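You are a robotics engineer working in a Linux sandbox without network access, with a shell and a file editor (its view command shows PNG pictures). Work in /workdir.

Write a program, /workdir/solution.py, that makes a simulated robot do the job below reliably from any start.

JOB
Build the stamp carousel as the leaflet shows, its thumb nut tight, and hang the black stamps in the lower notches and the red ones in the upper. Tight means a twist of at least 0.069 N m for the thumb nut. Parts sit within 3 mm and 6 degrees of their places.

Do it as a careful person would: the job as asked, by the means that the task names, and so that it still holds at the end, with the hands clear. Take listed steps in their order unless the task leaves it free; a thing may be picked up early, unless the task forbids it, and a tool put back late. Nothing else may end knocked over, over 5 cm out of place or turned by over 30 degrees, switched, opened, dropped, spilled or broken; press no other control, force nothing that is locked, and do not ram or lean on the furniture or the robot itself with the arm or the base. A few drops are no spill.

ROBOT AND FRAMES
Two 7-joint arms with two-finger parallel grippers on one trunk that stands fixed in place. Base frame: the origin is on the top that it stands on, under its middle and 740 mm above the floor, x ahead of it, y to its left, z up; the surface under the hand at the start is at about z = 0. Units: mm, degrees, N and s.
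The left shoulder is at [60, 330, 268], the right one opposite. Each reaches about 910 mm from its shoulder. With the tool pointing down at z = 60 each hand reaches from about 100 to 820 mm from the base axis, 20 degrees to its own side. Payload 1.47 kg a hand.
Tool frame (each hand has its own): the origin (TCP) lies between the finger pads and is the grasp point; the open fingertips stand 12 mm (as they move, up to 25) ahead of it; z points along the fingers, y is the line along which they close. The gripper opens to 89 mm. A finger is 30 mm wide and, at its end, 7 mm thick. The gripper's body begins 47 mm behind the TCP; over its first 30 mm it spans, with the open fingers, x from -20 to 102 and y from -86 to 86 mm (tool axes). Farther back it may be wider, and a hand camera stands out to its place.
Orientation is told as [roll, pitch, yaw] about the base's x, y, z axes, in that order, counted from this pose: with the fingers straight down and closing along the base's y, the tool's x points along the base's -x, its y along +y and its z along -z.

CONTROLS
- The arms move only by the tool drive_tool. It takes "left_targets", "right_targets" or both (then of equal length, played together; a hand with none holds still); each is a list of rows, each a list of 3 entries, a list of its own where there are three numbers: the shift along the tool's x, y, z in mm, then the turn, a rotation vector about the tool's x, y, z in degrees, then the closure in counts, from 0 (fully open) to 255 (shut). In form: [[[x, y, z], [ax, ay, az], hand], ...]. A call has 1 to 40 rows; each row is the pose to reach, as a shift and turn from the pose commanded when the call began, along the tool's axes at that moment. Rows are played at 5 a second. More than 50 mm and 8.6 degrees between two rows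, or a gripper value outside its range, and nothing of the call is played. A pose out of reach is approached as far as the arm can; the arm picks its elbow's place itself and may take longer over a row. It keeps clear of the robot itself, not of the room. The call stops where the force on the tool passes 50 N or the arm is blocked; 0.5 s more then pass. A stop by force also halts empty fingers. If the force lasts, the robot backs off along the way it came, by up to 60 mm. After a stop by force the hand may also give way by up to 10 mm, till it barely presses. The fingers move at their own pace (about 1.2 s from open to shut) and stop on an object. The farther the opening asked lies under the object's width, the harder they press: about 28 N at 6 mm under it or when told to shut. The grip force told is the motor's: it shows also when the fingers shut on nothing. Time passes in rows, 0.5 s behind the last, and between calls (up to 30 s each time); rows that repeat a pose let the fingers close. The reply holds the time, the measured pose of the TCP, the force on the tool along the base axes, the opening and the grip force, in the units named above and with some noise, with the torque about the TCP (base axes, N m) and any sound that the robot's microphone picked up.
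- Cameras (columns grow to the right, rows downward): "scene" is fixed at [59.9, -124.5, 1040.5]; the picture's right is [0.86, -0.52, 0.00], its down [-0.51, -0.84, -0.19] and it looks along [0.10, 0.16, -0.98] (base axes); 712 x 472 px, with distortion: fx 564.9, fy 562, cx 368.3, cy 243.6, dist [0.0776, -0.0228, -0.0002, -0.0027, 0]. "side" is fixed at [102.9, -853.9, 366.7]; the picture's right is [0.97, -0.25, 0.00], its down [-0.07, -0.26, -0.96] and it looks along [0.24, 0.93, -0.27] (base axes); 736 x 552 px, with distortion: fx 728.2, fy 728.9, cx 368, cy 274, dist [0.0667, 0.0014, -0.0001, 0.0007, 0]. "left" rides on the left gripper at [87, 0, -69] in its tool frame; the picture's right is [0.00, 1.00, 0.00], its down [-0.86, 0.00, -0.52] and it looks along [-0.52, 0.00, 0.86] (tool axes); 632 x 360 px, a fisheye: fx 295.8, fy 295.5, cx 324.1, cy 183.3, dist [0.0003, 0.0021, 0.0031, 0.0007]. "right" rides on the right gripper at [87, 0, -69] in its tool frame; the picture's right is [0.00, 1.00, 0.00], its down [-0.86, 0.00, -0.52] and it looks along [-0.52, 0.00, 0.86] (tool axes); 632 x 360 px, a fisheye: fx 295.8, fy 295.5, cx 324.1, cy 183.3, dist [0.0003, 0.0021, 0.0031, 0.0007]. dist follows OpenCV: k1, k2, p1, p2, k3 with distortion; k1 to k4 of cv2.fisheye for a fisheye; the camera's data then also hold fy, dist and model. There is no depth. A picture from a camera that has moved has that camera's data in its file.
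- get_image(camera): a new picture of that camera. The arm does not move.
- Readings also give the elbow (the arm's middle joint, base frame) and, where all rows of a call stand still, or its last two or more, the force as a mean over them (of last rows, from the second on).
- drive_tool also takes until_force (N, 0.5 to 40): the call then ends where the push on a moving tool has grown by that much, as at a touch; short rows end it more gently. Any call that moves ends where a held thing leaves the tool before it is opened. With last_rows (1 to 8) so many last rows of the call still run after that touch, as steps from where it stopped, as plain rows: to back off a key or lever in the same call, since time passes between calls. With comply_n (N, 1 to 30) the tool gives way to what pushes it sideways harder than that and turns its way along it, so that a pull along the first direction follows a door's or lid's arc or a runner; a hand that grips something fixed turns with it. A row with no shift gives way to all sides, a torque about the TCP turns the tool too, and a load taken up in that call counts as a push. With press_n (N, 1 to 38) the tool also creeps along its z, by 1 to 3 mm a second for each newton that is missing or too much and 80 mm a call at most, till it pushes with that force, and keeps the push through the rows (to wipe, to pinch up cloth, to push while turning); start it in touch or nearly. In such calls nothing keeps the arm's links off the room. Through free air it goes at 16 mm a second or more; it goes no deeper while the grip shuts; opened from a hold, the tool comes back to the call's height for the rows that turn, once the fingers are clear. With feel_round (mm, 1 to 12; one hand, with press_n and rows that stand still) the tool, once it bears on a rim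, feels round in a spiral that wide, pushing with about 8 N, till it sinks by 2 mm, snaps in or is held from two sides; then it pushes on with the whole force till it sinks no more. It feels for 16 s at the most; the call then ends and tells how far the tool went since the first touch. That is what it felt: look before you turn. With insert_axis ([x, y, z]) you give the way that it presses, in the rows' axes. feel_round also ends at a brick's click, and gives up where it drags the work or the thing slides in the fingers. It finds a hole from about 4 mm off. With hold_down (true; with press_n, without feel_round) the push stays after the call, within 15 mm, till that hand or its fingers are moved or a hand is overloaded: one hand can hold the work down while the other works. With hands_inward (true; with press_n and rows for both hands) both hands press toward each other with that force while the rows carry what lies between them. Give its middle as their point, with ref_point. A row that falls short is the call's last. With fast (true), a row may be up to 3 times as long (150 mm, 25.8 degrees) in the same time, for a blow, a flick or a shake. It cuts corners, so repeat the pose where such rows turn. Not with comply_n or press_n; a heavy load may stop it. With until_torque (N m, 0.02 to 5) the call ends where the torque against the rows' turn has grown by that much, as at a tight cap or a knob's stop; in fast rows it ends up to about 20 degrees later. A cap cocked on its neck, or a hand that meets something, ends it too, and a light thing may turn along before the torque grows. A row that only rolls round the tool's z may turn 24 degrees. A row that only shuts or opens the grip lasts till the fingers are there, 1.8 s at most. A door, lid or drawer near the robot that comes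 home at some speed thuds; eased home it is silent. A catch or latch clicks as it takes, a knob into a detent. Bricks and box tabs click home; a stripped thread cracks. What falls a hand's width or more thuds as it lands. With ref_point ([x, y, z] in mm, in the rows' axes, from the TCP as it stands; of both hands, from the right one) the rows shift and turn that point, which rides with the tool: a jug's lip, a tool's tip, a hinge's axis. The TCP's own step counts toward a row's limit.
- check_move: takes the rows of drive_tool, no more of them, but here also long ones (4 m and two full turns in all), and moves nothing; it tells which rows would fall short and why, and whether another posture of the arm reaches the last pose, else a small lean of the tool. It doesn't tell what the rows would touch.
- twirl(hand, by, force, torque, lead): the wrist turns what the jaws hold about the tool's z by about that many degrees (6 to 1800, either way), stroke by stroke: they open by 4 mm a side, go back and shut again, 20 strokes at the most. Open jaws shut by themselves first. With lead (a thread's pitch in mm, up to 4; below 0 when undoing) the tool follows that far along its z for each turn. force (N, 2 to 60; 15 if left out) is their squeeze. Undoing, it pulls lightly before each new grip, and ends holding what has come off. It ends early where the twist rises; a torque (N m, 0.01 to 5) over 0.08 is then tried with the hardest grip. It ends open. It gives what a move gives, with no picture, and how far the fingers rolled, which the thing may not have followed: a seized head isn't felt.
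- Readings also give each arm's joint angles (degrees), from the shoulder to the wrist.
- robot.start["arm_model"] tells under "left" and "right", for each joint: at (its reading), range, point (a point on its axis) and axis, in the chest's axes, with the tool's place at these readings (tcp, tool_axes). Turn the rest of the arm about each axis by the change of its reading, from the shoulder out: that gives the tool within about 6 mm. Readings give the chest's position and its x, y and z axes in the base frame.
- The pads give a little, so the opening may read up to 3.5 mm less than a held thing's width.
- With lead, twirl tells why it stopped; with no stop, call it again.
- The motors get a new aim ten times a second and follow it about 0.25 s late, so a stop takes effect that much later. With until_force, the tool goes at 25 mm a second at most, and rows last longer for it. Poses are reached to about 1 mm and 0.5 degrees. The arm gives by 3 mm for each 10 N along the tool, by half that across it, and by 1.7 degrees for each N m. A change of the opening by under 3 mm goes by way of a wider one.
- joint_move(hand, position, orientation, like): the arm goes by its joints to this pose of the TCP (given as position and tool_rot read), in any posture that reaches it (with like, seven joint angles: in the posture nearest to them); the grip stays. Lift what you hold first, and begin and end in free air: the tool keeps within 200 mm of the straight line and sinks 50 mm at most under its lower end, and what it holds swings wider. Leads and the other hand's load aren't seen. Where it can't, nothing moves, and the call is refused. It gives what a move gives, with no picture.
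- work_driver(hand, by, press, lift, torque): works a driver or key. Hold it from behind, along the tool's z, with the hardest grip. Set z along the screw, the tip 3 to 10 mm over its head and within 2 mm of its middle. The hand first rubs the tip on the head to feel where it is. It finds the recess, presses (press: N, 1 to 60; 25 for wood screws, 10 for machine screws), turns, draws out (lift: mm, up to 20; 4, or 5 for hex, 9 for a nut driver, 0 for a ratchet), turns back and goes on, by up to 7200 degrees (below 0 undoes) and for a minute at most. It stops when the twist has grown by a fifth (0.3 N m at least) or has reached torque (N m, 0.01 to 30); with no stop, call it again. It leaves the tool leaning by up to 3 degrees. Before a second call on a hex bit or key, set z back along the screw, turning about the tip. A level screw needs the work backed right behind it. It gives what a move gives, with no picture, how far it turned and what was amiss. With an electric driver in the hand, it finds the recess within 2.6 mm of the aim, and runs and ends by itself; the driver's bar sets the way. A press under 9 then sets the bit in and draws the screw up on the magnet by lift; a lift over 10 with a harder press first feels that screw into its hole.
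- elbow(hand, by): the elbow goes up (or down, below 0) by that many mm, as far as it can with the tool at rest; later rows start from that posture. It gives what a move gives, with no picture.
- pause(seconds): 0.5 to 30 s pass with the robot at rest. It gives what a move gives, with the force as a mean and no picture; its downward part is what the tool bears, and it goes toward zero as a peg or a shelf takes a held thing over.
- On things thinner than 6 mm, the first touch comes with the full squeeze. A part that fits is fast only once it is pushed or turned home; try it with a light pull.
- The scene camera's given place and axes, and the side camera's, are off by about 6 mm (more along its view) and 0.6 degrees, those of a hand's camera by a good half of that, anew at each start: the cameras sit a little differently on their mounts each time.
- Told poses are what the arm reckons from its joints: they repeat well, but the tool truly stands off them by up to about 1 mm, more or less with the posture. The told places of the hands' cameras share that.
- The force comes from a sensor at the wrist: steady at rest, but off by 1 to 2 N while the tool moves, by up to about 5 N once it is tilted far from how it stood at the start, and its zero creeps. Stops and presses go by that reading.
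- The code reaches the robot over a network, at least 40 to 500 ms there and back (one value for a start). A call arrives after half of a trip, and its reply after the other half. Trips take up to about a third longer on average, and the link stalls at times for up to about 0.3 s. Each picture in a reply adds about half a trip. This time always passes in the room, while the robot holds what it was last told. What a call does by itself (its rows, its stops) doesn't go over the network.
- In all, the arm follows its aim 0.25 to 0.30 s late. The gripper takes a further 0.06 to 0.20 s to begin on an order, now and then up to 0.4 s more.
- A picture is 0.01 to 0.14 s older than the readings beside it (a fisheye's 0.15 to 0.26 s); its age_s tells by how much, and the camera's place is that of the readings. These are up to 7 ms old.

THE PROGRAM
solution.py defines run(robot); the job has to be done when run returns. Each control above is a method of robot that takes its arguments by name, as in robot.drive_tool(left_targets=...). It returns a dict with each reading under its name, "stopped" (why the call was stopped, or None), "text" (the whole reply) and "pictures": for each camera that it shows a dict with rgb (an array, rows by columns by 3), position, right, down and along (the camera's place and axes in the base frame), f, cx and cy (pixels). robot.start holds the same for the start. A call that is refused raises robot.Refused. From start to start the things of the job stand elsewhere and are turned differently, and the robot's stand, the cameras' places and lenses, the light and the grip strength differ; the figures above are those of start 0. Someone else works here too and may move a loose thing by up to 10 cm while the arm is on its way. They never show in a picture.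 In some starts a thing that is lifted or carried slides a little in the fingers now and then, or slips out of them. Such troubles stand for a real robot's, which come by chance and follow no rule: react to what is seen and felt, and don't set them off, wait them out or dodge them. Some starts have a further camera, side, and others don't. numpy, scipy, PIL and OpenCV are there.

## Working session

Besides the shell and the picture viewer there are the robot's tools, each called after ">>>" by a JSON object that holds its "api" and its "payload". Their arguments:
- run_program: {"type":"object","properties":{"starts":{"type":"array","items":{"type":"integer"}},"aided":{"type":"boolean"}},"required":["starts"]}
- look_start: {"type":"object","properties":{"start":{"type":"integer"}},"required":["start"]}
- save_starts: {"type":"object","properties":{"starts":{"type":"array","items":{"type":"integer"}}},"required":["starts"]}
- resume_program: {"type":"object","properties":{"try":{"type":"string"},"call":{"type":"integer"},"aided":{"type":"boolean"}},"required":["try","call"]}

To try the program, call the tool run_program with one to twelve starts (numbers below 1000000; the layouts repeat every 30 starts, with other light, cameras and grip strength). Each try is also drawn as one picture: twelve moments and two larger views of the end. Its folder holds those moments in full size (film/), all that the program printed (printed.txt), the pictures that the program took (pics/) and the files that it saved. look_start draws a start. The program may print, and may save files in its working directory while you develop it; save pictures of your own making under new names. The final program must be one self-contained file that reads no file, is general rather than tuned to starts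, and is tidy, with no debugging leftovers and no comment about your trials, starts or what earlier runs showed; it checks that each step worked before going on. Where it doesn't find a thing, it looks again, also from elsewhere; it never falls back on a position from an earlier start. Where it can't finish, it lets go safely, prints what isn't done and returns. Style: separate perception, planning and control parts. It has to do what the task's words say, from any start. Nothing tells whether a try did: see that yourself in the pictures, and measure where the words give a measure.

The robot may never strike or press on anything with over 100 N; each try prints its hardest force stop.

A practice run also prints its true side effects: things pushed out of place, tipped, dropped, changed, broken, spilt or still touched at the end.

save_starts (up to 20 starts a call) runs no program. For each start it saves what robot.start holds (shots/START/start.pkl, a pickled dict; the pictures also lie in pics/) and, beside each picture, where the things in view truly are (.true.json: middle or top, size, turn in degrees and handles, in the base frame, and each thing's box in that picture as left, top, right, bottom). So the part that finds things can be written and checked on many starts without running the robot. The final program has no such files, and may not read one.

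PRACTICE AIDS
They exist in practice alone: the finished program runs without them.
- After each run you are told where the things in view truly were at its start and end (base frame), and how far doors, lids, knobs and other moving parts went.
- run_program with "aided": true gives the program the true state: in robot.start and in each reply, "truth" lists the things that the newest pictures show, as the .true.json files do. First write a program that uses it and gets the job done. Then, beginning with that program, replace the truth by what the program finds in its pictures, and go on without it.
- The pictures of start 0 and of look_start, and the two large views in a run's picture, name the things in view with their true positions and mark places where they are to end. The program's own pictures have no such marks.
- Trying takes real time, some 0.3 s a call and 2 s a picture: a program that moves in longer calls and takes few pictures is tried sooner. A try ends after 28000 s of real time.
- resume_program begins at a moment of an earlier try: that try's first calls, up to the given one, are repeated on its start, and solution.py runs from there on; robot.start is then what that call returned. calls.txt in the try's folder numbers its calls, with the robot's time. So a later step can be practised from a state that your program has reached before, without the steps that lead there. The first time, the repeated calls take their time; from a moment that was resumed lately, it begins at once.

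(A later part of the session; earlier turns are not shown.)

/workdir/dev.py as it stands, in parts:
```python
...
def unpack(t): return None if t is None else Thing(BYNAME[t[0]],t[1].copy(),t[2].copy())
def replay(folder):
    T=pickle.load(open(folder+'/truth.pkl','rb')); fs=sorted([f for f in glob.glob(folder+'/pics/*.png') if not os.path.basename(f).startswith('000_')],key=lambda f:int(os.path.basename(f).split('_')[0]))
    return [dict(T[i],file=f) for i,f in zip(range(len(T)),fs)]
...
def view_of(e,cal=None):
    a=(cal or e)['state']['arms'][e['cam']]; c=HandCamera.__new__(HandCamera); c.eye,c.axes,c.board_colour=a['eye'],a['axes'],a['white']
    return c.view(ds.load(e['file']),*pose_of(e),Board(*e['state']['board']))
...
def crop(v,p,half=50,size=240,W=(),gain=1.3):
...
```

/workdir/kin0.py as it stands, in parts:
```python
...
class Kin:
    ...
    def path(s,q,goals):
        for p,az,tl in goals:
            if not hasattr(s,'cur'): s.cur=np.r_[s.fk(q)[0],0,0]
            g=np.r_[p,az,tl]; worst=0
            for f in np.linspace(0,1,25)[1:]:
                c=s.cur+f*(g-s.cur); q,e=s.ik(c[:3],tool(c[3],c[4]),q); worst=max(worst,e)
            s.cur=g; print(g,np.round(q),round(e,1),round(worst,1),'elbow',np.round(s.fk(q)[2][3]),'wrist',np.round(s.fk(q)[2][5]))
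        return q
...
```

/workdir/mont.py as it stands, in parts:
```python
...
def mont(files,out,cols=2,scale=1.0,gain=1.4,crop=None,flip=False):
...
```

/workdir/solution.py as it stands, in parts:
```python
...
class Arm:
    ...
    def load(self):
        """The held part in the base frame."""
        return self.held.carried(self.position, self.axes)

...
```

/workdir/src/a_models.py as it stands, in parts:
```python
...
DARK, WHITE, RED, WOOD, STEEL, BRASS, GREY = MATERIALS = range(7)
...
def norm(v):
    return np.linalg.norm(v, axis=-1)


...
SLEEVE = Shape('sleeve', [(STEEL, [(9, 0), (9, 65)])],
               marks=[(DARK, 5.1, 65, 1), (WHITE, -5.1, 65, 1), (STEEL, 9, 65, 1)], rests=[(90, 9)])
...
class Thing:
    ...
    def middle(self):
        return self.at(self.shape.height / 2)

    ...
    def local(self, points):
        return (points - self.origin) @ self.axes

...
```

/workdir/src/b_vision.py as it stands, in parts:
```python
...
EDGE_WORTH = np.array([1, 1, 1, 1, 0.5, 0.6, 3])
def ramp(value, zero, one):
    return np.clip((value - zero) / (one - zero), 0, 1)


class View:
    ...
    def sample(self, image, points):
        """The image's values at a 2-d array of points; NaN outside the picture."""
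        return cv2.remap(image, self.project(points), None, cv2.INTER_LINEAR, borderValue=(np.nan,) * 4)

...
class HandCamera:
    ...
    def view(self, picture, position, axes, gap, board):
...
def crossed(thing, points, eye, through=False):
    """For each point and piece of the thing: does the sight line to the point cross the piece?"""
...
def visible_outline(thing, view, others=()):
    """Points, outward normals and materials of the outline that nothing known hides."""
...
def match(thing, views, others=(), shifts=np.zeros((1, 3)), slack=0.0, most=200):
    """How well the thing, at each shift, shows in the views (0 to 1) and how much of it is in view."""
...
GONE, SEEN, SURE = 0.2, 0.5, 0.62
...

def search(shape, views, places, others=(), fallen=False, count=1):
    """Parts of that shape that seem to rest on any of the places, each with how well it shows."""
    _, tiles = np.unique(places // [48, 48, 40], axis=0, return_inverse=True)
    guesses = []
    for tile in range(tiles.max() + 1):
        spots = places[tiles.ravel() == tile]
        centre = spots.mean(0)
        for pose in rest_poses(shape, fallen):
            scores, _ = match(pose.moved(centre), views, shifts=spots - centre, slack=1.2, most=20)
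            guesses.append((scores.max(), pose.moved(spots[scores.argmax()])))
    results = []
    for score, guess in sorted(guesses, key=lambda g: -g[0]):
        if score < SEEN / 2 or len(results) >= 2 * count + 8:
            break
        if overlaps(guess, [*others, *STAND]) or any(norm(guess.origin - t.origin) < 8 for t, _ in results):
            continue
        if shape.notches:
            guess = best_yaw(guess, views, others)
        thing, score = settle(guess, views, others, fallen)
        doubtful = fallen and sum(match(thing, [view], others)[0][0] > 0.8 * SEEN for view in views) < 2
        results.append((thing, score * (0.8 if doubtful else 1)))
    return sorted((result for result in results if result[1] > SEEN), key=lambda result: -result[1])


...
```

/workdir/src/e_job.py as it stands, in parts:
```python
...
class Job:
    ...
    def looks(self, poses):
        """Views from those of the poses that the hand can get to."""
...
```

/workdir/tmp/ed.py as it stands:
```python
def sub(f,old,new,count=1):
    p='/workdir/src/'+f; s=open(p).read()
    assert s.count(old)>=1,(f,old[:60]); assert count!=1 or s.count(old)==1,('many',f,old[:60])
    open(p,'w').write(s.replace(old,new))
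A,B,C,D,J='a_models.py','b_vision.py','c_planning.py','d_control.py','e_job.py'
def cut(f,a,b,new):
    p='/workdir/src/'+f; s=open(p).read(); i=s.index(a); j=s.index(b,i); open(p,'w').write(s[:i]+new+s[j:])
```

View /workdir/runs/030_start110/film.png

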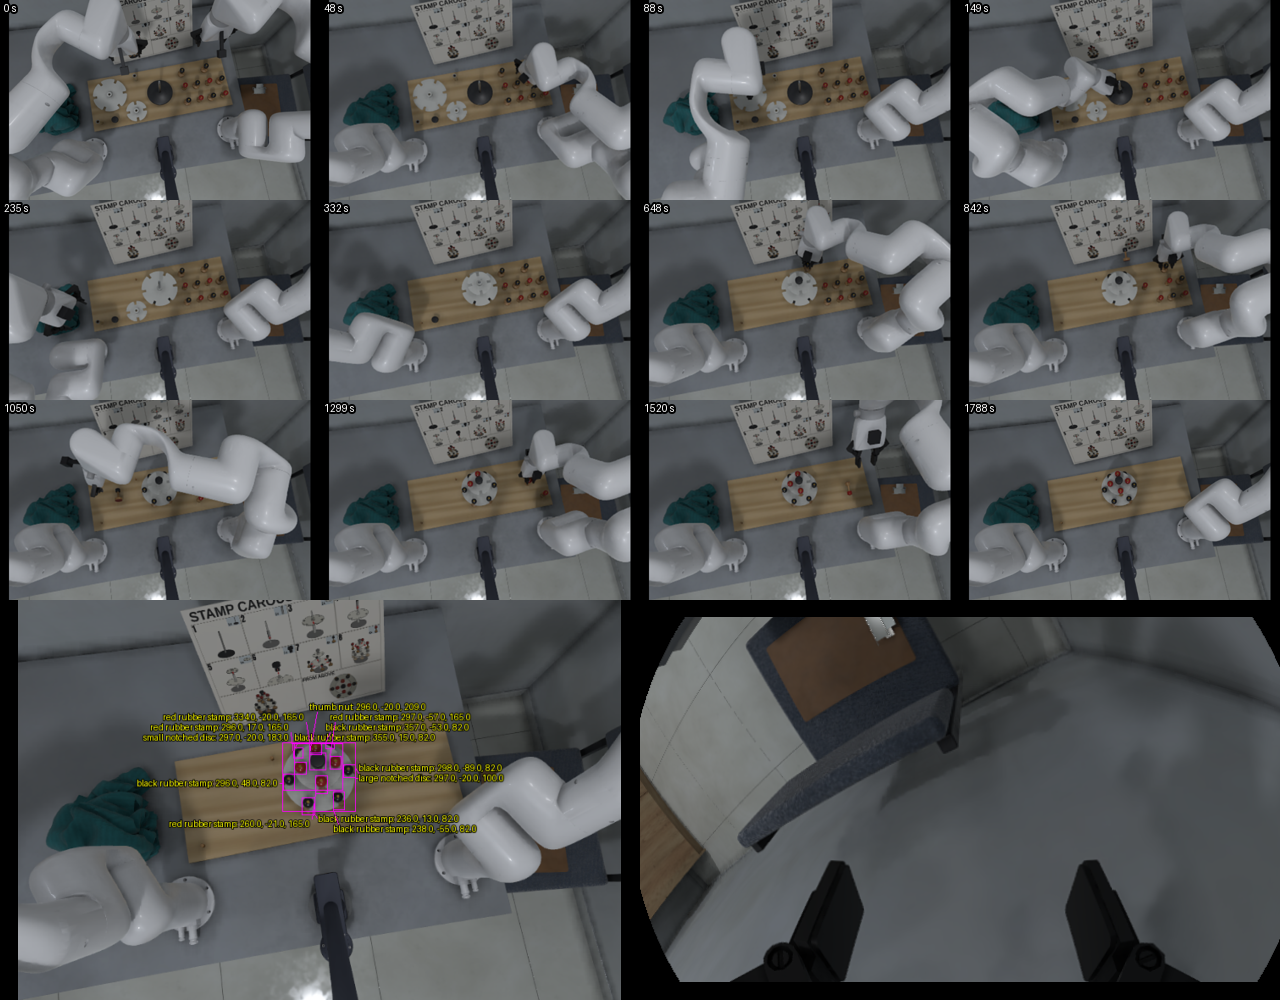

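```bash
cd /workdir; cat tmp/o1.txt tmp/o2.txt; cp solution.py tmp/solution_030.py
ls runs/030_start110; wc -l runs/030_start110/calls.txt; python3 - <<'E'
import pickle,collections
for i in (0,1):
    c=pickle.load(open(f'/workdir/tmp/cand{i}.pkl','rb')); print(len(c),collections.Counter(x['run'][5:] for x in c))
E
```

```text
done 390
calls.txt
film
film.png
pics
printed.txt
solution.py
1227 runs/030_start110/calls.txt
580 Counter({'025_start8': 150, '025_start3': 90, '025_start22': 78, '025_start0': 69, '029_start60': 58, '029_start63': 54, '025_start11': 49, '025_start14': 17, '029_start66': 15})
390 Counter({'029_start62': 106, '025_start4': 69, '025_start2': 43, '029_start72': 42, '025_start10': 36, '029_start89': 23, '025_start29': 22, '029_start64': 19, '025_start12': 17, '029_start77': 12, '029_start68': 1})
```

```bash
cd /workdir && sed -n '1,3p;1000,1003p' runs/030_start110/calls.txt | cut -c1-300; grep -n -i "stop\|block" runs/030_start110/calls.txt | cut -c1-200 | tail -20; cat runs/030_start110/printed.txt
```

```text
1 0.8 s drive_tool
2 3.1 s joint_move
3 6.2 s joint_move
1000 1478.5 s pause
1001 1478.5 s get_image
1002 1478.7 s check_move
1003 1483.9 s drive_tool
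Setback: the black stamp is not where it was.
Setback: the black stamp slipped out of the fingers.
Setback: the red stamp slipped out of the fingers.
Setback: the red stamp is not where it was.
Setback: the right hand did not get where it was sent.
The carousel is built and all ten stamps hang.
```

```bash
cd /workdir && export OMP_NUM_THREADS=1 && cat > tmp/t48.py <<'E'
import sys; sys.path.insert(0,"."); from dev import *
import collections
C=sum((pickle.load(open(f'tmp/cand{i}.pkl','rb')) for i in (0,1)),[])
for name in BYNAME:
    c=[x for x in C if x['thing'][0]==name]
    if not c: continue
    for lab,sel in (('true',[x for x in c if x['d']<6]),('near',[x for x in c if 6<=x['d']<25]),('false',[x for x in c if x['d']>=25])):
        s=np.array([x['score'] for x in sel])
        print(name,lab,len(s),np.histogram(s,[.4,.45,.5,.55,.62,.7,.8,1.01])[0])
E
python3 tmp/t48.py
```

```text
small disc true 62 [ 0  0  0  0  0  0 62]
small disc near 0 [0 0 0 0 0 0 0]
small disc false 0 [0 0 0 0 0 0 0]
red stamp true 267 [  0   0   8  20  42 107  90]
red stamp near 5 [0 0 4 1 0 0 0]
red stamp false 13 [0 0 7 6 0 0 0]
black stamp true 372 [  0   0  27  27  98 158  62]
black stamp near 9 [0 0 4 5 0 0 0]
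black stamp false 45 [ 0  0  9  7 16  9  4]
thumb nut true 9 [0 0 5 3 0 1 0]
thumb nut near 8 [0 0 6 2 0 0 0]
thumb nut false 11 [0 0 2 4 3 1 1]
sleeve true 142 [  0   0   2   6   6  23 105]
sleeve near 24 [ 0  0  6  5  1  0 12]
sleeve false 3 [0 0 2 1 0 0 0]
```

```bash
cd /workdir && export OMP_NUM_THREADS=1 && cat > tmp/cands.py <<'E'
import sys; sys.path.insert(0,"."); from dev import *
import functools
C=sum((pickle.load(open(f'tmp/cand{i}.pkl','rb')) for i in (0,1)),[])
@functools.lru_cache(2)
def rep(r): return replay(r)
@functools.lru_cache(8)
def vw(r,i): return view_of(rep(r)[i])
def load(x): return unpack(x['thing']),[vw(x['run'],i) for i in x['g']],[unpack(o) for o in x['others']]
def sheet(sel,f,size=160,half=60):
    ims=[]
    for x in sel:
        t,V,O=load(x)
        row=[crop(v,t.middle,half,size,[t]) for v in V]; row+=[np.zeros_like(row[0])]*(3-len(row))
        cv2.putText(row[0],f"{x['run'][5:8]}_{x['run'][14:]} {x['score']:.2f} d{x['d']:.0f} l{t.lean:.0f}",(2,12),0,.38,(255,255,0),1)
        ims+=row
    mont(ims,f,cols=9,gain=1,scale=1)
E
cat > tmp/t49.py <<'E'
exec(open('tmp/cands.py').read())
sel=[x for x in C if x['d']>=25 and x['thing'][0]=='black stamp']
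for x in sel:
    t=unpack(x['thing']); print(x['run'][5:],x['g'],t.middle.round(),round(t.lean),round(x['score'],2),round(x['d']))
sheet(sorted(sel,key=lambda x:-x['score'])[:42:2],'tmp/m.png')
E
python3 tmp/t49.py
```

```text
025_start22 [117, 118, 119] [303.  35.  24.] 95 0.55 69
025_start22 [123, 124, 125] [302.  33.  23.] 95 0.61 71
025_start22 [123, 124, 125] [300.  24.  26.] 99 0.55 69
025_start22 [123, 124, 125] [304.  34.  25.] 101 0.54 69
025_start22 [129, 130, 131] [329.  -5.  23.] 100 0.78 64
025_start3 [98, 99, 100] [300.  47.  41.] 0 0.68 44
025_start3 [118, 119, 120] [ 204. -130.   19.] 91 0.53 41
025_start3 [118, 119, 120] [ 204. -129.   20.] 93 0.52 41
025_start3 [118, 119, 120] [ 205. -133.   19.] 91 0.52 41
025_start3 [121, 122, 123] [304.  31.  27.] 95 0.63 62
025_start3 [130, 131, 132] [335.  -3.  23.] 103 0.68 64
025_start3 [148, 149, 150] [309.  27.  25.] 97 0.57 66
025_start8 [132, 133, 134] [264.  21.  25.] 102 0.6 67
025_start8 [132, 133, 134] [304.  26.  24.] 91 0.52 67
029_start63 [142, 143, 144] [277.  31.  41.] 0 0.65 47
029_start63 [150, 151, 152] [306.  30.  24.] 102 0.72 65
029_start63 [150, 151, 152] [281.  31.  41.] 0 0.62 47
029_start63 [182, 183, 184] [305.  31.  24.] 102 0.8 65
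029_start66 [98, 99, 100] [348. -33.  22.] 100 0.67 63
029_start66 [98, 99, 100] [348.  -4.  23.] 102 0.62 62
029_start66 [146, 147, 148] [346. -37.  23.] 97 0.58 61
025_start2 [93, 94, 95] [348.  33.  24.] 96 0.65 66
025_start2 [98, 99, 100] [356. -54.  24.] 100 0.6 65
025_start4 [86, 87, 88] [333. -57.  22.] 104 0.66 66
025_start4 [126, 127, 128] [321.  24.  24.] 103 0.8 67
025_start4 [179, 180, 181] [351.  -4.  24.] 102 0.63 62
029_start62 [138, 139, 140] [349.  34.  24.] 99 0.86 67
029_start62 [138, 139, 140] [349.  35.  24.] 105 0.85 66
029_start62 [191, 192, 193] [381. -34.  23.] 94 0.51 60
029_start72 [107, 108, 109] [323.  32.  26.] 101 0.71 64
029_start72 [107, 108, 109] [325.  35.  24.] 95 0.51 66
029_start72 [157, 158, 159] [352.  -3.  24.] 104 0.76 63
029_start72 [157, 158, 159] [350. -33.  23.] 99 0.66 62
029_start72 [157, 158, 159] [352.  -4.  24.] 104 0.65 63
029_start72 [164, 165, 166] [330. -54.  23.] 100 0.68 66
029_start72 [202, 203, 204] [326.  29.  24.] 99 0.81 69
029_start72 [202, 203, 204] [322.  33.  25.] 102 0.74 65
029_start72 [247, 248, 249] [321. -58.  24.] 102 0.74 66
029_start72 [247, 248, 249] [286. -57.  41.] 0 0.58 49
029_start72 [267, 268, 269] [323.  32.  25.] 103 0.75 65
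029_start72 [267, 268, 269] [280.  33.  25.] 108 0.68 65
029_start72 [267, 268, 269] [321.  33.  25.] 98 0.68 64
029_start72 [267, 268, 269] [282.  34.  25.] 108 0.63 65
029_start89 [90, 91, 92] [331. -15.  23.] 102 0.78 66
029_start89 [90, 91, 92] [310.  22.  24.] 106 0.66 67
```

View /workdir/tmp/m.png

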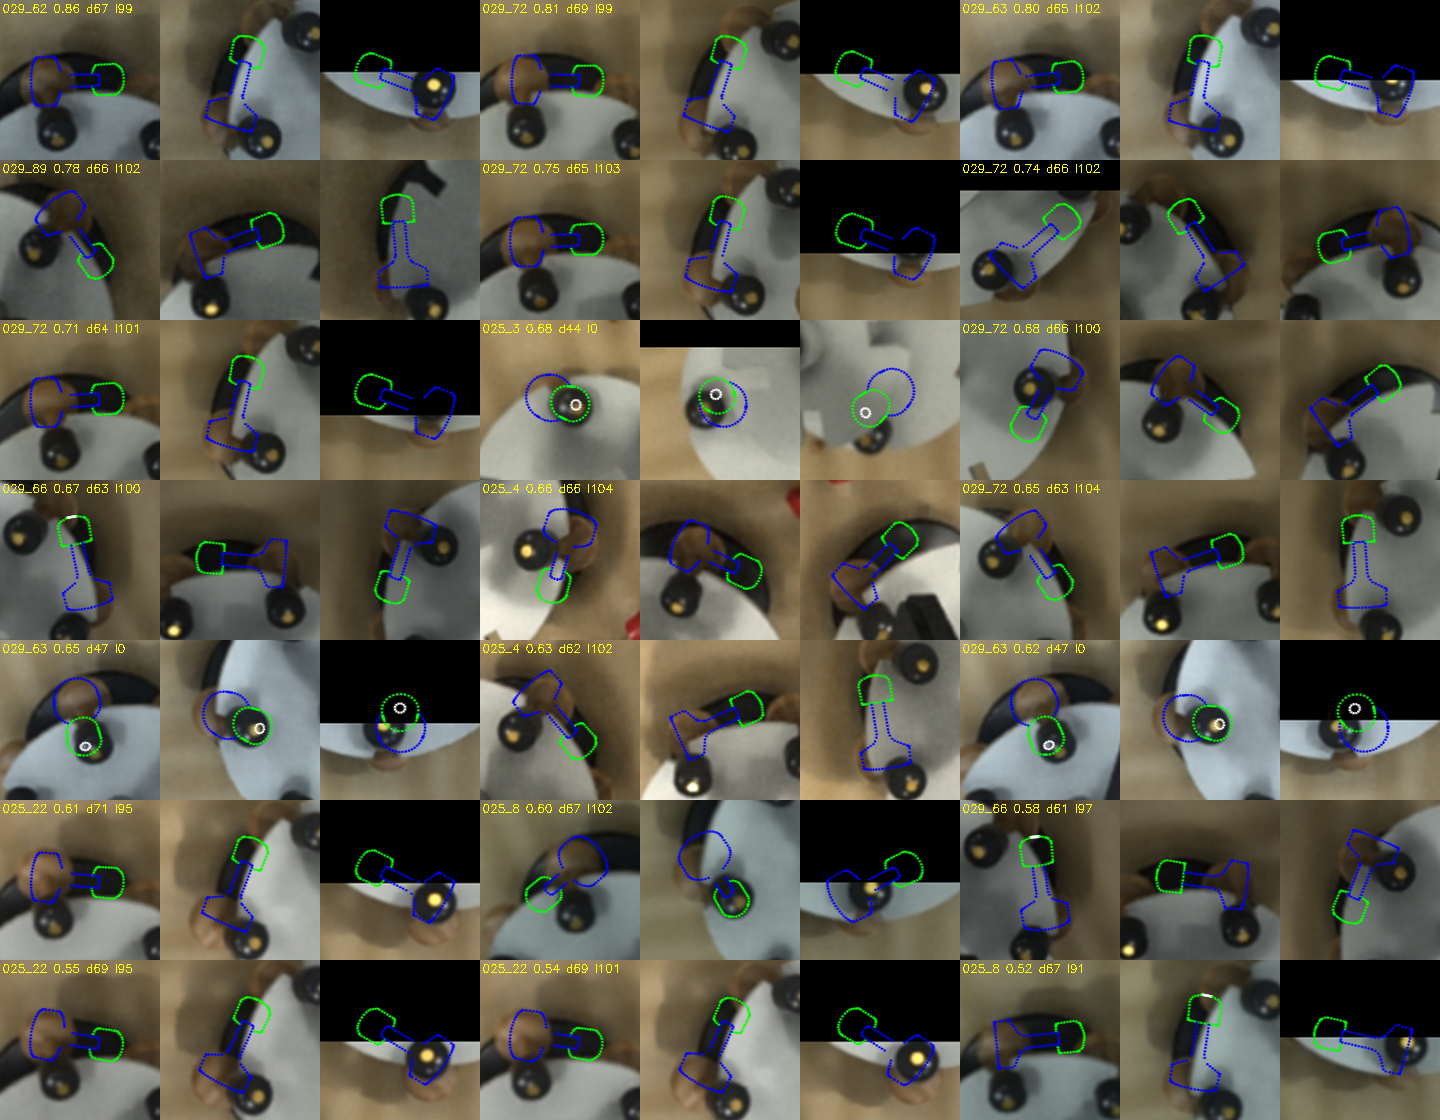

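```bash
cd /workdir && export OMP_NUM_THREADS=1 && cat > tmp/t50.py <<'E'
exec(open('tmp/cands.py').read())
out=[]
for x in C:
    t,V,O=load(x); rows=[]
    if t.shape is SLEEVE and t.lying: out.append(None); continue
    for k,v in enumerate(V):
        P,N,M=visible_outline(t,v,())
        across=N*np.maximum(1.6*norm(P-v.eye)/v.focal[0],1.2)[:,None]
        hid=np.zeros(len(P),bool); hid2=hid.copy(); beh=hid.copy(); anyb=hid.copy()
        for o in O:
            hid|=crossed(o,P,v.eye).any(1); hid2|=crossed(o,P+2*across,v.eye).any(1)
            om=np.where(o.shape.materials==GREY,DARK,o.shape.materials)
            c=crossed(o,P-across,v.eye,True); beh|=(c&(M[:,None]==om)).any(1); anyb|=c.any(1)
        like=np.zeros(len(P)); fall=like.copy(); deep=like.copy()
        for m in np.unique(M):
            i=M==m; a,b,c=(v.sample(v.looks[m],(P[i]+s*across[i])[None])[0] for s in (-1,1,-2.2))
            like[i]=a[:,0]; fall[i]=a[:,1]-b[:,1]; deep[i]=c[:,0]
        rows.append(np.c_[np.full(len(P),k),M,hid,hid2,beh,anyb,like,fall,deep,t.local(P)[:,2]])
    out.append(np.vstack(rows))
pickle.dump(out,open('tmp/feat.pkl','wb'))
E
time python3 tmp/t50.py; cat > tmp/t51.py <<'E'
exec(open('tmp/cands.py').read())
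sel=[x for x in C if x['d']<6 and x['thing'][0]=='black stamp' and x['score']<.62]
for x in sel[::2][:21]:
    t=unpack(x['thing']); print(x['run'][5:],x['g'],t.middle.round(),round(t.lean),round(x['score'],2),round(x['d']))
sheet(sel[::2][:21],'tmp/m.png')
E
python3 tmp/t51.py
```

```text
025_start3 [64, 65, 66] [ 255. -171.   22.] 100 0.57 3
025_start3 [109, 110, 111] [ 167. -149.   18.] 88 0.61 1
025_start3 [109, 110, 111] [ 167. -149.   18.] 88 0.61 1
025_start3 [109, 110, 111] [ 167. -149.   19.] 89 0.6 1
025_start3 [165, 166, 167] [ 278. -229.   22.] 100 0.51 2
025_start8 [85, 86, 87] [ 82. -18.  14.] 99 0.62 2
025_start8 [93, 94, 95] [ 81. -20.  14.] 101 0.59 3
025_start8 [238, 239, 240] [255.  61.  24.] 106 0.58 6
029_start63 [78, 79, 80] [174. -15.  22.] 102 0.62 2
029_start63 [125, 126, 127] [191.  -7.  22.] 97 0.52 3
029_start63 [158, 159, 160] [233. 231.  20.] 93 0.53 4
029_start66 [97] [  36. -187.   15.] 97 0.5 2
029_start66 [97] [  36. -187.   15.] 97 0.5 2
029_start66 [145] [  36. -187.   15.] 98 0.52 1
029_start66 [145] [  36. -187.   15.] 97 0.52 1
025_start10 [112, 113, 114] [ 385. -179.   21.] 96 0.58 5
025_start12 [100, 101, 102] [323. 187.  22.] 96 0.52 5
025_start2 [113, 114, 115] [479. -30.  16.] 106 0.51 5
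025_start4 [138, 139] [304. 237.  23.] 102 0.51 3
025_start4 [169, 170, 171] [309. 235.  23.] 98 0.58 3
025_start4 [182] [  68. -125.   15.] 98 0.57 1
real	0m38.622s
user	0m37.077s
sys	0m0.546s
```

View /workdir/tmp/m.png

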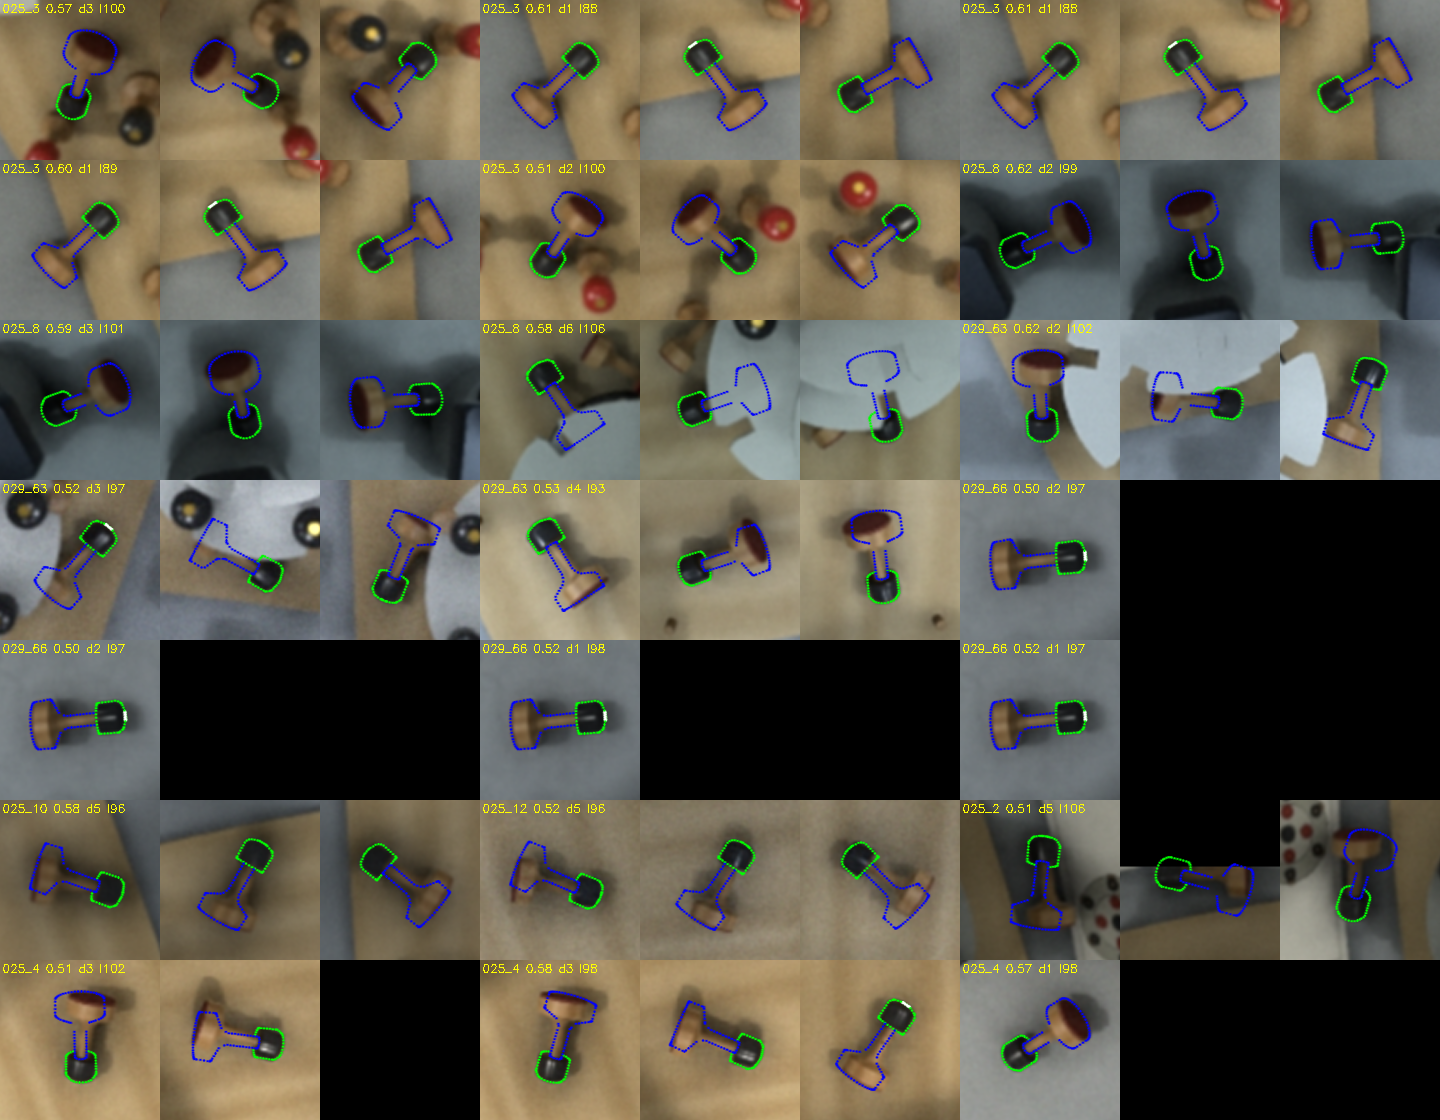

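```bash
cd /workdir && export OMP_NUM_THREADS=1 && cat > tmp/t52.py <<'E'
exec(open('tmp/cands.py').read())
F=pickle.load(open('tmp/feat.pkl','rb'))
def base(f,keep):
    fit=f[:,6]*np.clip(f[:,7],0,1); ok=keep&~np.isnan(fit); M=f[:,1].astype(int)
    found=np.bincount(M[ok],fit[ok],7); cnt=np.bincount(M[ok],minlength=7); return found,cnt
def score(found,cnt,k=12):
    w=EDGE_WORTH/(cnt+k); return (found*w).sum()/(cnt*w+.01).sum()
def old(f): return score(*base(f,f[:,2]==0))
def excl(f): return score(*base(f,(f[:,2:5]==0).all(1)))
def share(f,keep):
    M=f[:,1].astype(int); ok=keep&~np.isnan(f[:,6]*f[:,7]); n=len(np.unique(f[:,0]))
    return min(ok[M==m].sum()/((M==m).sum()/n) for m in np.unique(M) if m!=BRASS and (M==m).sum()>10*n)
def mk(a,b,lo=0.0): return lambda f: excl(f)*(lo+(1-lo)*ramp(share(f,(f[:,2:5]==0).all(1)),a,b))
def best(name):
    # best true candidate for each (run, views, part), and all false ones
    T={};Fa=[]
    for i,x in enumerate(C):
        if x['thing'][0]!=name or F[i] is None: continue
        if x['d']>=25: Fa.append(i)
        elif x['d']<6: T.setdefault((x['run'],x['g'][0],*(unpack(x['thing']).middle//25)),[]).append(i)
    return list(T.values()),Fa
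bins=[0,.3,.4,.45,.5,.55,.62,.7,.8,1.01]; print(bins)
for name in ('black stamp','red stamp','thumb nut','sleeve','small disc'):
    T,Fa=best(name)
    for lab,fn in (('was',None),('old',old),('excl',excl),('sh .3 1',mk(.3,1)),('sh 0 1.2',mk(0,1.2)),('sh .5 1.5 .6',mk(.5,1.5,.6))):
        S=lambda i: C[i]['score'] if fn is None else fn(F[i])
        print(f'{name:12s}{lab:14s}',np.histogram([max(map(S,t)) for t in T],bins)[0],np.histogram([S(i) for i in Fa],bins)[0])
T,Fa=best('black stamp'); k=lambda f:(f[:,2:5]==0).all(1)
print(np.sort([share(F[i],k(F[i])) for i in Fa]).round(2)); print(np.sort([share(F[t[0]],k(F[t[0]])) for t in T]).round(2)[:50])
E
python3 tmp/t52.py
```

```text
[0, 0.3, 0.4, 0.45, 0.5, 0.55, 0.62, 0.7, 0.8, 1.01]
black stamp was            [ 0  0  0  0  3  5 24 64 29] [ 0  0  0  0  9  7 16  9  4]
black stamp old            [ 0  0  0  0  1  3 27 65 29] [ 0  0  0  0  9  6 11 12  7]
black stamp excl           [ 0  0  0  0  1  3 27 65 29] [24  8  1  1  4  2  1  4  0]
black stamp sh .3 1        [ 4  0  0  0  1  4 22 65 29] [42  0  0  0  3  0  0  0  0]
black stamp sh 0 1.2       [ 3  1  0  0  4  5 20 63 29] [42  0  0  0  3  0  0  0  0]
black stamp sh .5 1.5 .6   [ 0  3  1  1  3  6 20 62 29] [34  4  2  2  3  0  0  0  0]
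red stamp   was            [ 0  0  0  0  0  4 16 36 47] [0 0 0 0 7 6 0 0 0]
red stamp   old            [ 0  0  0  0  0  4 16 36 47] [0 0 0 0 7 6 0 0 0]
red stamp   excl           [ 0  0  0  0  0  3 15 37 48] [0 0 0 2 6 5 0 0 0]
red stamp   sh .3 1        [ 1  0  0  0  0  3 16 37 46] [9 1 0 1 2 0 0 0 0]
red stamp   sh 0 1.2       [ 1  0  0  0  0  5 18 34 45] [9 1 0 1 2 0 0 0 0]
red stamp   sh .5 1.5 .6   [ 0  0  0  1  0  5 20 32 45] [1 9 0 1 2 0 0 0 0]
thumb nut   was            [0 0 0 0 1 2 0 1 0] [0 0 0 0 2 4 3 1 1]
thumb nut   old            [0 0 0 0 1 2 0 1 0] [0 0 0 0 2 4 3 1 1]
thumb nut   excl           [0 0 0 0 1 1 1 1 0] [6 2 1 1 0 1 0 0 0]
thumb nut   sh .3 1        [0 0 0 0 1 1 1 1 0] [11  0  0  0  0  0  0  0  0]
thumb nut   sh 0 1.2       [0 0 0 0 1 1 1 1 0] [11  0  0  0  0  0  0  0  0]
thumb nut   sh .5 1.5 .6   [0 0 0 0 1 1 1 1 0] [10  1  0  0  0  0  0  0  0]
sleeve      was            [0 0 0 0 0 0 0 0 2] [0 0 0 0 2 1 0 0 0]
sleeve      old            [0 0 0 0 0 0 0 0 2] [0 0 0 0 0 0 2 1 0]
sleeve      excl           [0 0 0 0 0 0 0 0 2] [0 0 0 0 0 0 2 1 0]
sleeve      sh .3 1        [0 0 0 0 0 0 0 0 2] [2 0 0 0 0 0 1 0 0]
sleeve      sh 0 1.2       [0 0 0 0 0 0 0 0 2] [2 0 0 0 0 1 0 0 0]
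sleeve      sh .5 1.5 .6   [0 0 0 0 0 0 0 0 2] [0 1 1 0 1 0 0 0 0]
small disc  was            [0 0 0 0 0 0 0 0 9] [0 0 0 0 0 0 0 0 0]
small disc  old            [0 0 0 0 0 0 0 0 9] [0 0 0 0 0 0 0 0 0]
small disc  excl           [0 0 0 0 0 0 0 0 9] [0 0 0 0 0 0 0 0 0]
small disc  sh .3 1        [0 0 0 0 0 0 0 0 9] [0 0 0 0 0 0 0 0 0]
small disc  sh 0 1.2       [0 0 0 0 0 0 0 0 9] [0 0 0 0 0 0 0 0 0]
small disc  sh .5 1.5 .6   [0 0 0 0 0 0 0 1 8] [0 0 0 0 0 0 0 0 0]
[0.   0.   0.   0.   0.   0.   0.   0.   0.   0.   0.   0.   0.   0.   0.   0.   0.   0.   0.   0.   0.   0.   0.   0.   0.   0.   0.   0.   0.   0.   0.   0.   0.   0.   0.   0.   0.   0.   0.
 0.03 0.05 0.07 1.77 1.79 1.79]
[0.34 0.47 0.49 0.52 0.97 1.   1.   1.   1.   1.01 1.32 1.35 1.36 1.59 1.7  1.79 1.87 2.   2.   2.1  2.24 2.26 2.3  2.34 2.4  2.43 2.56 2.65 2.69 2.69 2.85 2.85 2.89 2.93 3.   3.   3.   3.   3.
 3.   3.   3.   3.   3.   3.   3.   3.   3.   3.   3.  ]
```

```bash
cd /workdir && export OMP_NUM_THREADS=1 && cat > tmp/t53.py <<'E'
exec(open('tmp/t52.py').read().split('bins=')[0])
k=lambda f:(f[:,2:5]==0).all(1)
def desc(i):
    f=F[i]; found,cnt=base(f,k(f)); M=f[:,1].astype(int); n=len(np.unique(f[:,0])); tot=np.bincount(M,minlength=7)/n
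    return f"{C[i]['run'][5:]:12s}{C[i]['g'][0]:4d} was {C[i]['score']:.2f} ex {excl(f):.2f} all {cnt.sum()/tot.sum():.2f} "+' '.join(f'm{m}: sh {cnt[m]/tot[m]:.2f} fit {found[m]/(cnt[m]+1e-9):.2f}' for m in np.unique(M) if m!=BRASS)
for name in ('black stamp','red stamp','thumb nut'):
    T,Fa=best(name); print(name)
    for i in Fa:
        if excl(F[i])>.4: print('F',desc(i))
    for t in T:
        if share(F[t[0]],k(F[t[0]]))<.95: print('T',desc(t[0]))
E
python3 tmp/t53.py
```

```text
black stamp
F 025_start3    98 was 0.68 ex 0.74 all 0.03 m0: sh 0.00 fit 0.00 m3: sh 0.07 fit 1.00
F 025_start3   118 was 0.53 ex 0.53 all 2.12 m0: sh 2.73 fit 0.94 m3: sh 1.77 fit 0.16
F 025_start3   118 was 0.52 ex 0.52 all 2.12 m0: sh 2.72 fit 0.93 m3: sh 1.79 fit 0.15
F 025_start3   118 was 0.52 ex 0.52 all 2.12 m0: sh 2.74 fit 0.94 m3: sh 1.79 fit 0.15
F 025_start8   132 was 0.60 ex 0.46 all 0.06 m0: sh 0.00 fit 0.00 m3: sh 0.10 fit 0.55
F 029_start63  142 was 0.65 ex 0.52 all 0.01 m0: sh 0.00 fit 0.00 m3: sh 0.02 fit 1.00
F 029_start66   98 was 0.67 ex 0.60 all 0.13 m0: sh 0.07 fit 1.00 m3: sh 0.17 fit 0.52
F 029_start66  146 was 0.58 ex 0.41 all 0.09 m0: sh 0.00 fit 0.00 m3: sh 0.15 fit 0.48
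F 029_start62  138 was 0.85 ex 0.63 all 0.10 m0: sh 0.00 fit 0.00 m3: sh 0.15 fit 0.73
F 029_start72  202 was 0.81 ex 0.78 all 0.04 m0: sh 0.00 fit 0.00 m3: sh 0.06 fit 1.00
F 029_start72  247 was 0.58 ex 0.60 all 0.04 m0: sh 0.00 fit 0.00 m3: sh 0.10 fit 0.77
F 029_start72  267 was 0.68 ex 0.73 all 0.03 m0: sh 0.00 fit 0.00 m3: sh 0.04 fit 0.98
F 029_start72  267 was 0.63 ex 0.78 all 0.04 m0: sh 0.00 fit 0.00 m3: sh 0.06 fit 1.00
T 025_start8   238 was 0.66 ex 0.65 all 1.07 m0: sh 2.40 fit 0.95 m3: sh 0.34 fit 0.34
T 025_start8   244 was 0.69 ex 0.69 all 1.19 m0: sh 2.40 fit 0.94 m3: sh 0.52 fit 0.46
T 025_start8   250 was 0.66 ex 0.66 all 1.13 m0: sh 2.30 fit 0.91 m3: sh 0.49 fit 0.43
T 025_start8   250 was 0.64 ex 0.65 all 1.14 m0: sh 2.34 fit 0.91 m3: sh 0.47 fit 0.39
red stamp
F 025_start3    75 was 0.52 ex 0.52 all 1.94 m2: sh 3.00 fit 0.86 m3: sh 0.71 fit 0.19
F 025_start3   130 was 0.58 ex 0.58 all 1.67 m2: sh 2.78 fit 0.97 m3: sh 0.41 fit 0.19
F 025_start3   130 was 0.55 ex 0.55 all 1.64 m2: sh 2.88 fit 0.92 m3: sh 0.47 fit 0.18
F 025_start3   130 was 0.53 ex 0.53 all 1.63 m2: sh 2.88 fit 0.89 m3: sh 0.51 fit 0.19
F 025_start3   130 was 0.50 ex 0.50 all 2.89 m2: sh 2.73 fit 0.99 m3: sh 3.00 fit 0.07
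F 025_start8   197 was 0.51 ex 0.48 all 1.56 m2: sh 2.61 fit 0.78 m3: sh 0.34 fit 0.11
F 025_start4    86 was 0.52 ex 0.52 all 3.00 m2: sh 3.00 fit 0.91 m3: sh 3.00 fit 0.18
F 025_start4    86 was 0.52 ex 0.52 all 3.00 m2: sh 3.00 fit 0.92 m3: sh 3.00 fit 0.16
F 029_start62  170 was 0.61 ex 0.61 all 1.48 m2: sh 2.74 fit 0.98 m3: sh 0.40 fit 0.22
F 029_start62  170 was 0.59 ex 0.59 all 1.50 m2: sh 2.75 fit 0.98 m3: sh 0.53 fit 0.23
F 029_start62  170 was 0.58 ex 0.59 all 1.48 m2: sh 2.75 fit 0.98 m3: sh 0.51 fit 0.21
F 029_start62  170 was 0.58 ex 0.59 all 1.49 m2: sh 2.75 fit 0.97 m3: sh 0.53 fit 0.23
F 029_start62  170 was 0.52 ex 0.52 all 1.48 m2: sh 2.63 fit 0.93 m3: sh 0.54 fit 0.15
T 025_start8   143 was 0.72 ex 0.75 all 1.74 m2: sh 1.89 fit 0.94 m3: sh 0.94 fit 0.40
T 025_start8   152 was 0.72 ex 0.77 all 0.95 m2: sh 1.35 fit 0.82 m3: sh 0.00 fit 0.00
T 025_start8   238 was 0.82 ex 0.82 all 1.60 m2: sh 0.90 fit 0.84 m3: sh 2.34 fit 0.86
T 025_start8   244 was 0.82 ex 0.83 all 1.57 m2: sh 0.91 fit 0.87 m3: sh 2.28 fit 0.86
thumb nut
F 029_start60  113 was 0.81 ex 0.59 all 0.09 m0: sh 0.09 fit 0.72
F 029_start60  113 was 0.78 ex 0.46 all 0.03 m0: sh 0.03 fit 0.69
F 029_start60  113 was 0.60 ex 0.42 all 0.18 m0: sh 0.18 fit 0.48
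```

```bash
cd /workdir && export OMP_NUM_THREADS=1 && cat > tmp/e18.py <<'E'
from ed import *
sub(B,'''def search(shape, views, places, others=(), fallen=False, count=1):''','''def own_outline(thing, view, others):
    """The share of the outline that is in plain view, and not in front of a known part of like colour."""
    points, normals, materials = visible_outline(thing, view)
    hidden = view.sample(view.blocked, points[None])[0] != 0
    borrowed, on_white = np.zeros((2, len(points)), bool)
    for other in others:
        colours = np.where(other.shape.materials == GREY, DARK, other.shape.materials)
        behind = crossed(other, points - 2 * normals, view.eye, True)
        hidden |= (crossed(other, points, view.eye) | crossed(other, points + 3 * normals, view.eye)).any(1)
        borrowed |= (behind & (materials[:, None] == colours)).any(1)
        on_white |= (behind & (colours == WHITE)).any(1)
    return np.mean(~hidden & (on_white | ~borrowed))


def credit(thing, views, others):
    """How far the find of a fallen part can be believed: it should show for itself, and in two views."""
    confirmed = sum(match(thing, [view], others)[0][0] > 0.8 * SEEN for view in views) > 1
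    return ramp(sum(own_outline(thing, view, others) for view in views), 0.2, 0.7) * (1 if confirmed else 0.8)


def search(shape, views, places, others=(), fallen=False, count=1):''')
sub(B,'''        doubtful = fallen and sum(match(thing, [view], others)[0][0] > 0.8 * SEEN for view in views) < 2
        results.append((thing, score * (0.8 if doubtful else 1)))
''','''        results.append((thing, score * (credit(thing, views, others) if fallen else 1)))
''')
E
cd tmp && python3 e18.py && cd .. && cat > tmp/t54.py <<'E'
exec(open('tmp/cands.py').read())
R=[]
for x in C:
    t,V,O=load(x); R.append(sum(own_outline(t,v,O) for v in V))
R=np.array(R); bins=[0,.1,.2,.3,.4,.5,.7,1,1.5,3.1]; print(bins)
for name in ('black stamp','red stamp','thumb nut','sleeve','small disc'):
    print(name,*[np.histogram([r for r,x in zip(R,C) if x['thing'][0]==name and f(x['d'])],bins)[0] for f in (lambda d:d<6,lambda d:6<=d<25,lambda d:d>=25)])
sel=[x for r,x in zip(R,C) if x['d']<25 and r<.7]+[x for r,x in zip(R,C) if x['d']>25 and r>.3]
for x in sel: print(x['run'][5:],x['g'],x['thing'][0],unpack(x['thing']).middle.round(),round(x['score'],2),round(x['d']),R[[y is x for y in C].index(True)].round(2))
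sheet(sel[:24],'tmp/m.png')
E
python3 tmp/t54.py
```

```text
[0, 0.1, 0.2, 0.3, 0.4, 0.5, 0.7, 1, 1.5, 3.1]
black stamp [  0   0   0   0   0   0   0  28 344] [0 0 0 0 0 0 0 4 5] [28 10  2  1  1  0  0  0  3]
red stamp [  0   0   0   0   0   0   1   2 264] [0 0 0 0 0 0 0 1 4] [0 0 0 0 0 0 0 5 8]
thumb nut [0 0 0 0 0 0 0 0 9] [0 0 0 0 0 0 0 0 8] [5 4 1 0 1 0 0 0 0]
sleeve [  0   0   0   0   0   0  12   2 128] [ 0  0  0  0  0  0  0  0 24] [2 0 0 0 0 0 0 1 0]
small disc [ 0  0  0  0  0  0  0  7 55] [0 0 0 0 0 0 0 0 0] [0 0 0 0 0 0 0 0 0]
025_start11 [34, 35] sleeve [ 468. -211.   32.] 0.55 129 1.11
025_start3 [75, 76, 77] red stamp [340. -65.  19.] 0.52 30 1.94
025_start3 [118, 119, 120] black stamp [ 204. -130.   19.] 0.53 41 2.12
025_start3 [118, 119, 120] black stamp [ 204. -129.   20.] 0.52 41 2.12
025_start3 [118, 119, 120] black stamp [ 205. -133.   19.] 0.52 41 2.14
025_start3 [130, 131, 132] red stamp [337. -70.  17.] 0.58 26 1.7
025_start3 [130, 131, 132] red stamp [343. -64.  20.] 0.55 31 1.63
025_start3 [130, 131, 132] red stamp [345. -63.  20.] 0.53 33 1.63
025_start3 [130, 131, 132] red stamp [370. -66.  18.] 0.5 42 2.9
025_start8 [197, 198, 199] red stamp [288.  47.  19.] 0.51 34 1.57
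029_start60 [85, 86, 87] thumb nut [310. -60.  24.] 0.61 137 0.43
025_start4 [86, 87, 88] red stamp [ 360. -108.   20.] 0.52 26 3.0
025_start4 [86, 87, 88] red stamp [ 362. -108.   19.] 0.52 27 3.0
029_start62 [170, 171, 172] red stamp [407.   2.  17.] 0.61 43 1.46
029_start62 [170, 171, 172] red stamp [407.   4.  19.] 0.59 43 1.48
029_start62 [170, 171, 172] red stamp [407.   3.  19.] 0.58 43 1.46
029_start62 [170, 171, 172] red stamp [407.   5.  19.] 0.58 43 1.47
029_start62 [170, 171, 172] red stamp [408.   9.  19.] 0.52 43 1.48
029_start62 [191, 192, 193] black stamp [381. -34.  23.] 0.51 60 0.37
029_start72 [107, 108, 109] black stamp [325.  35.  24.] 0.51 66 0.41
```

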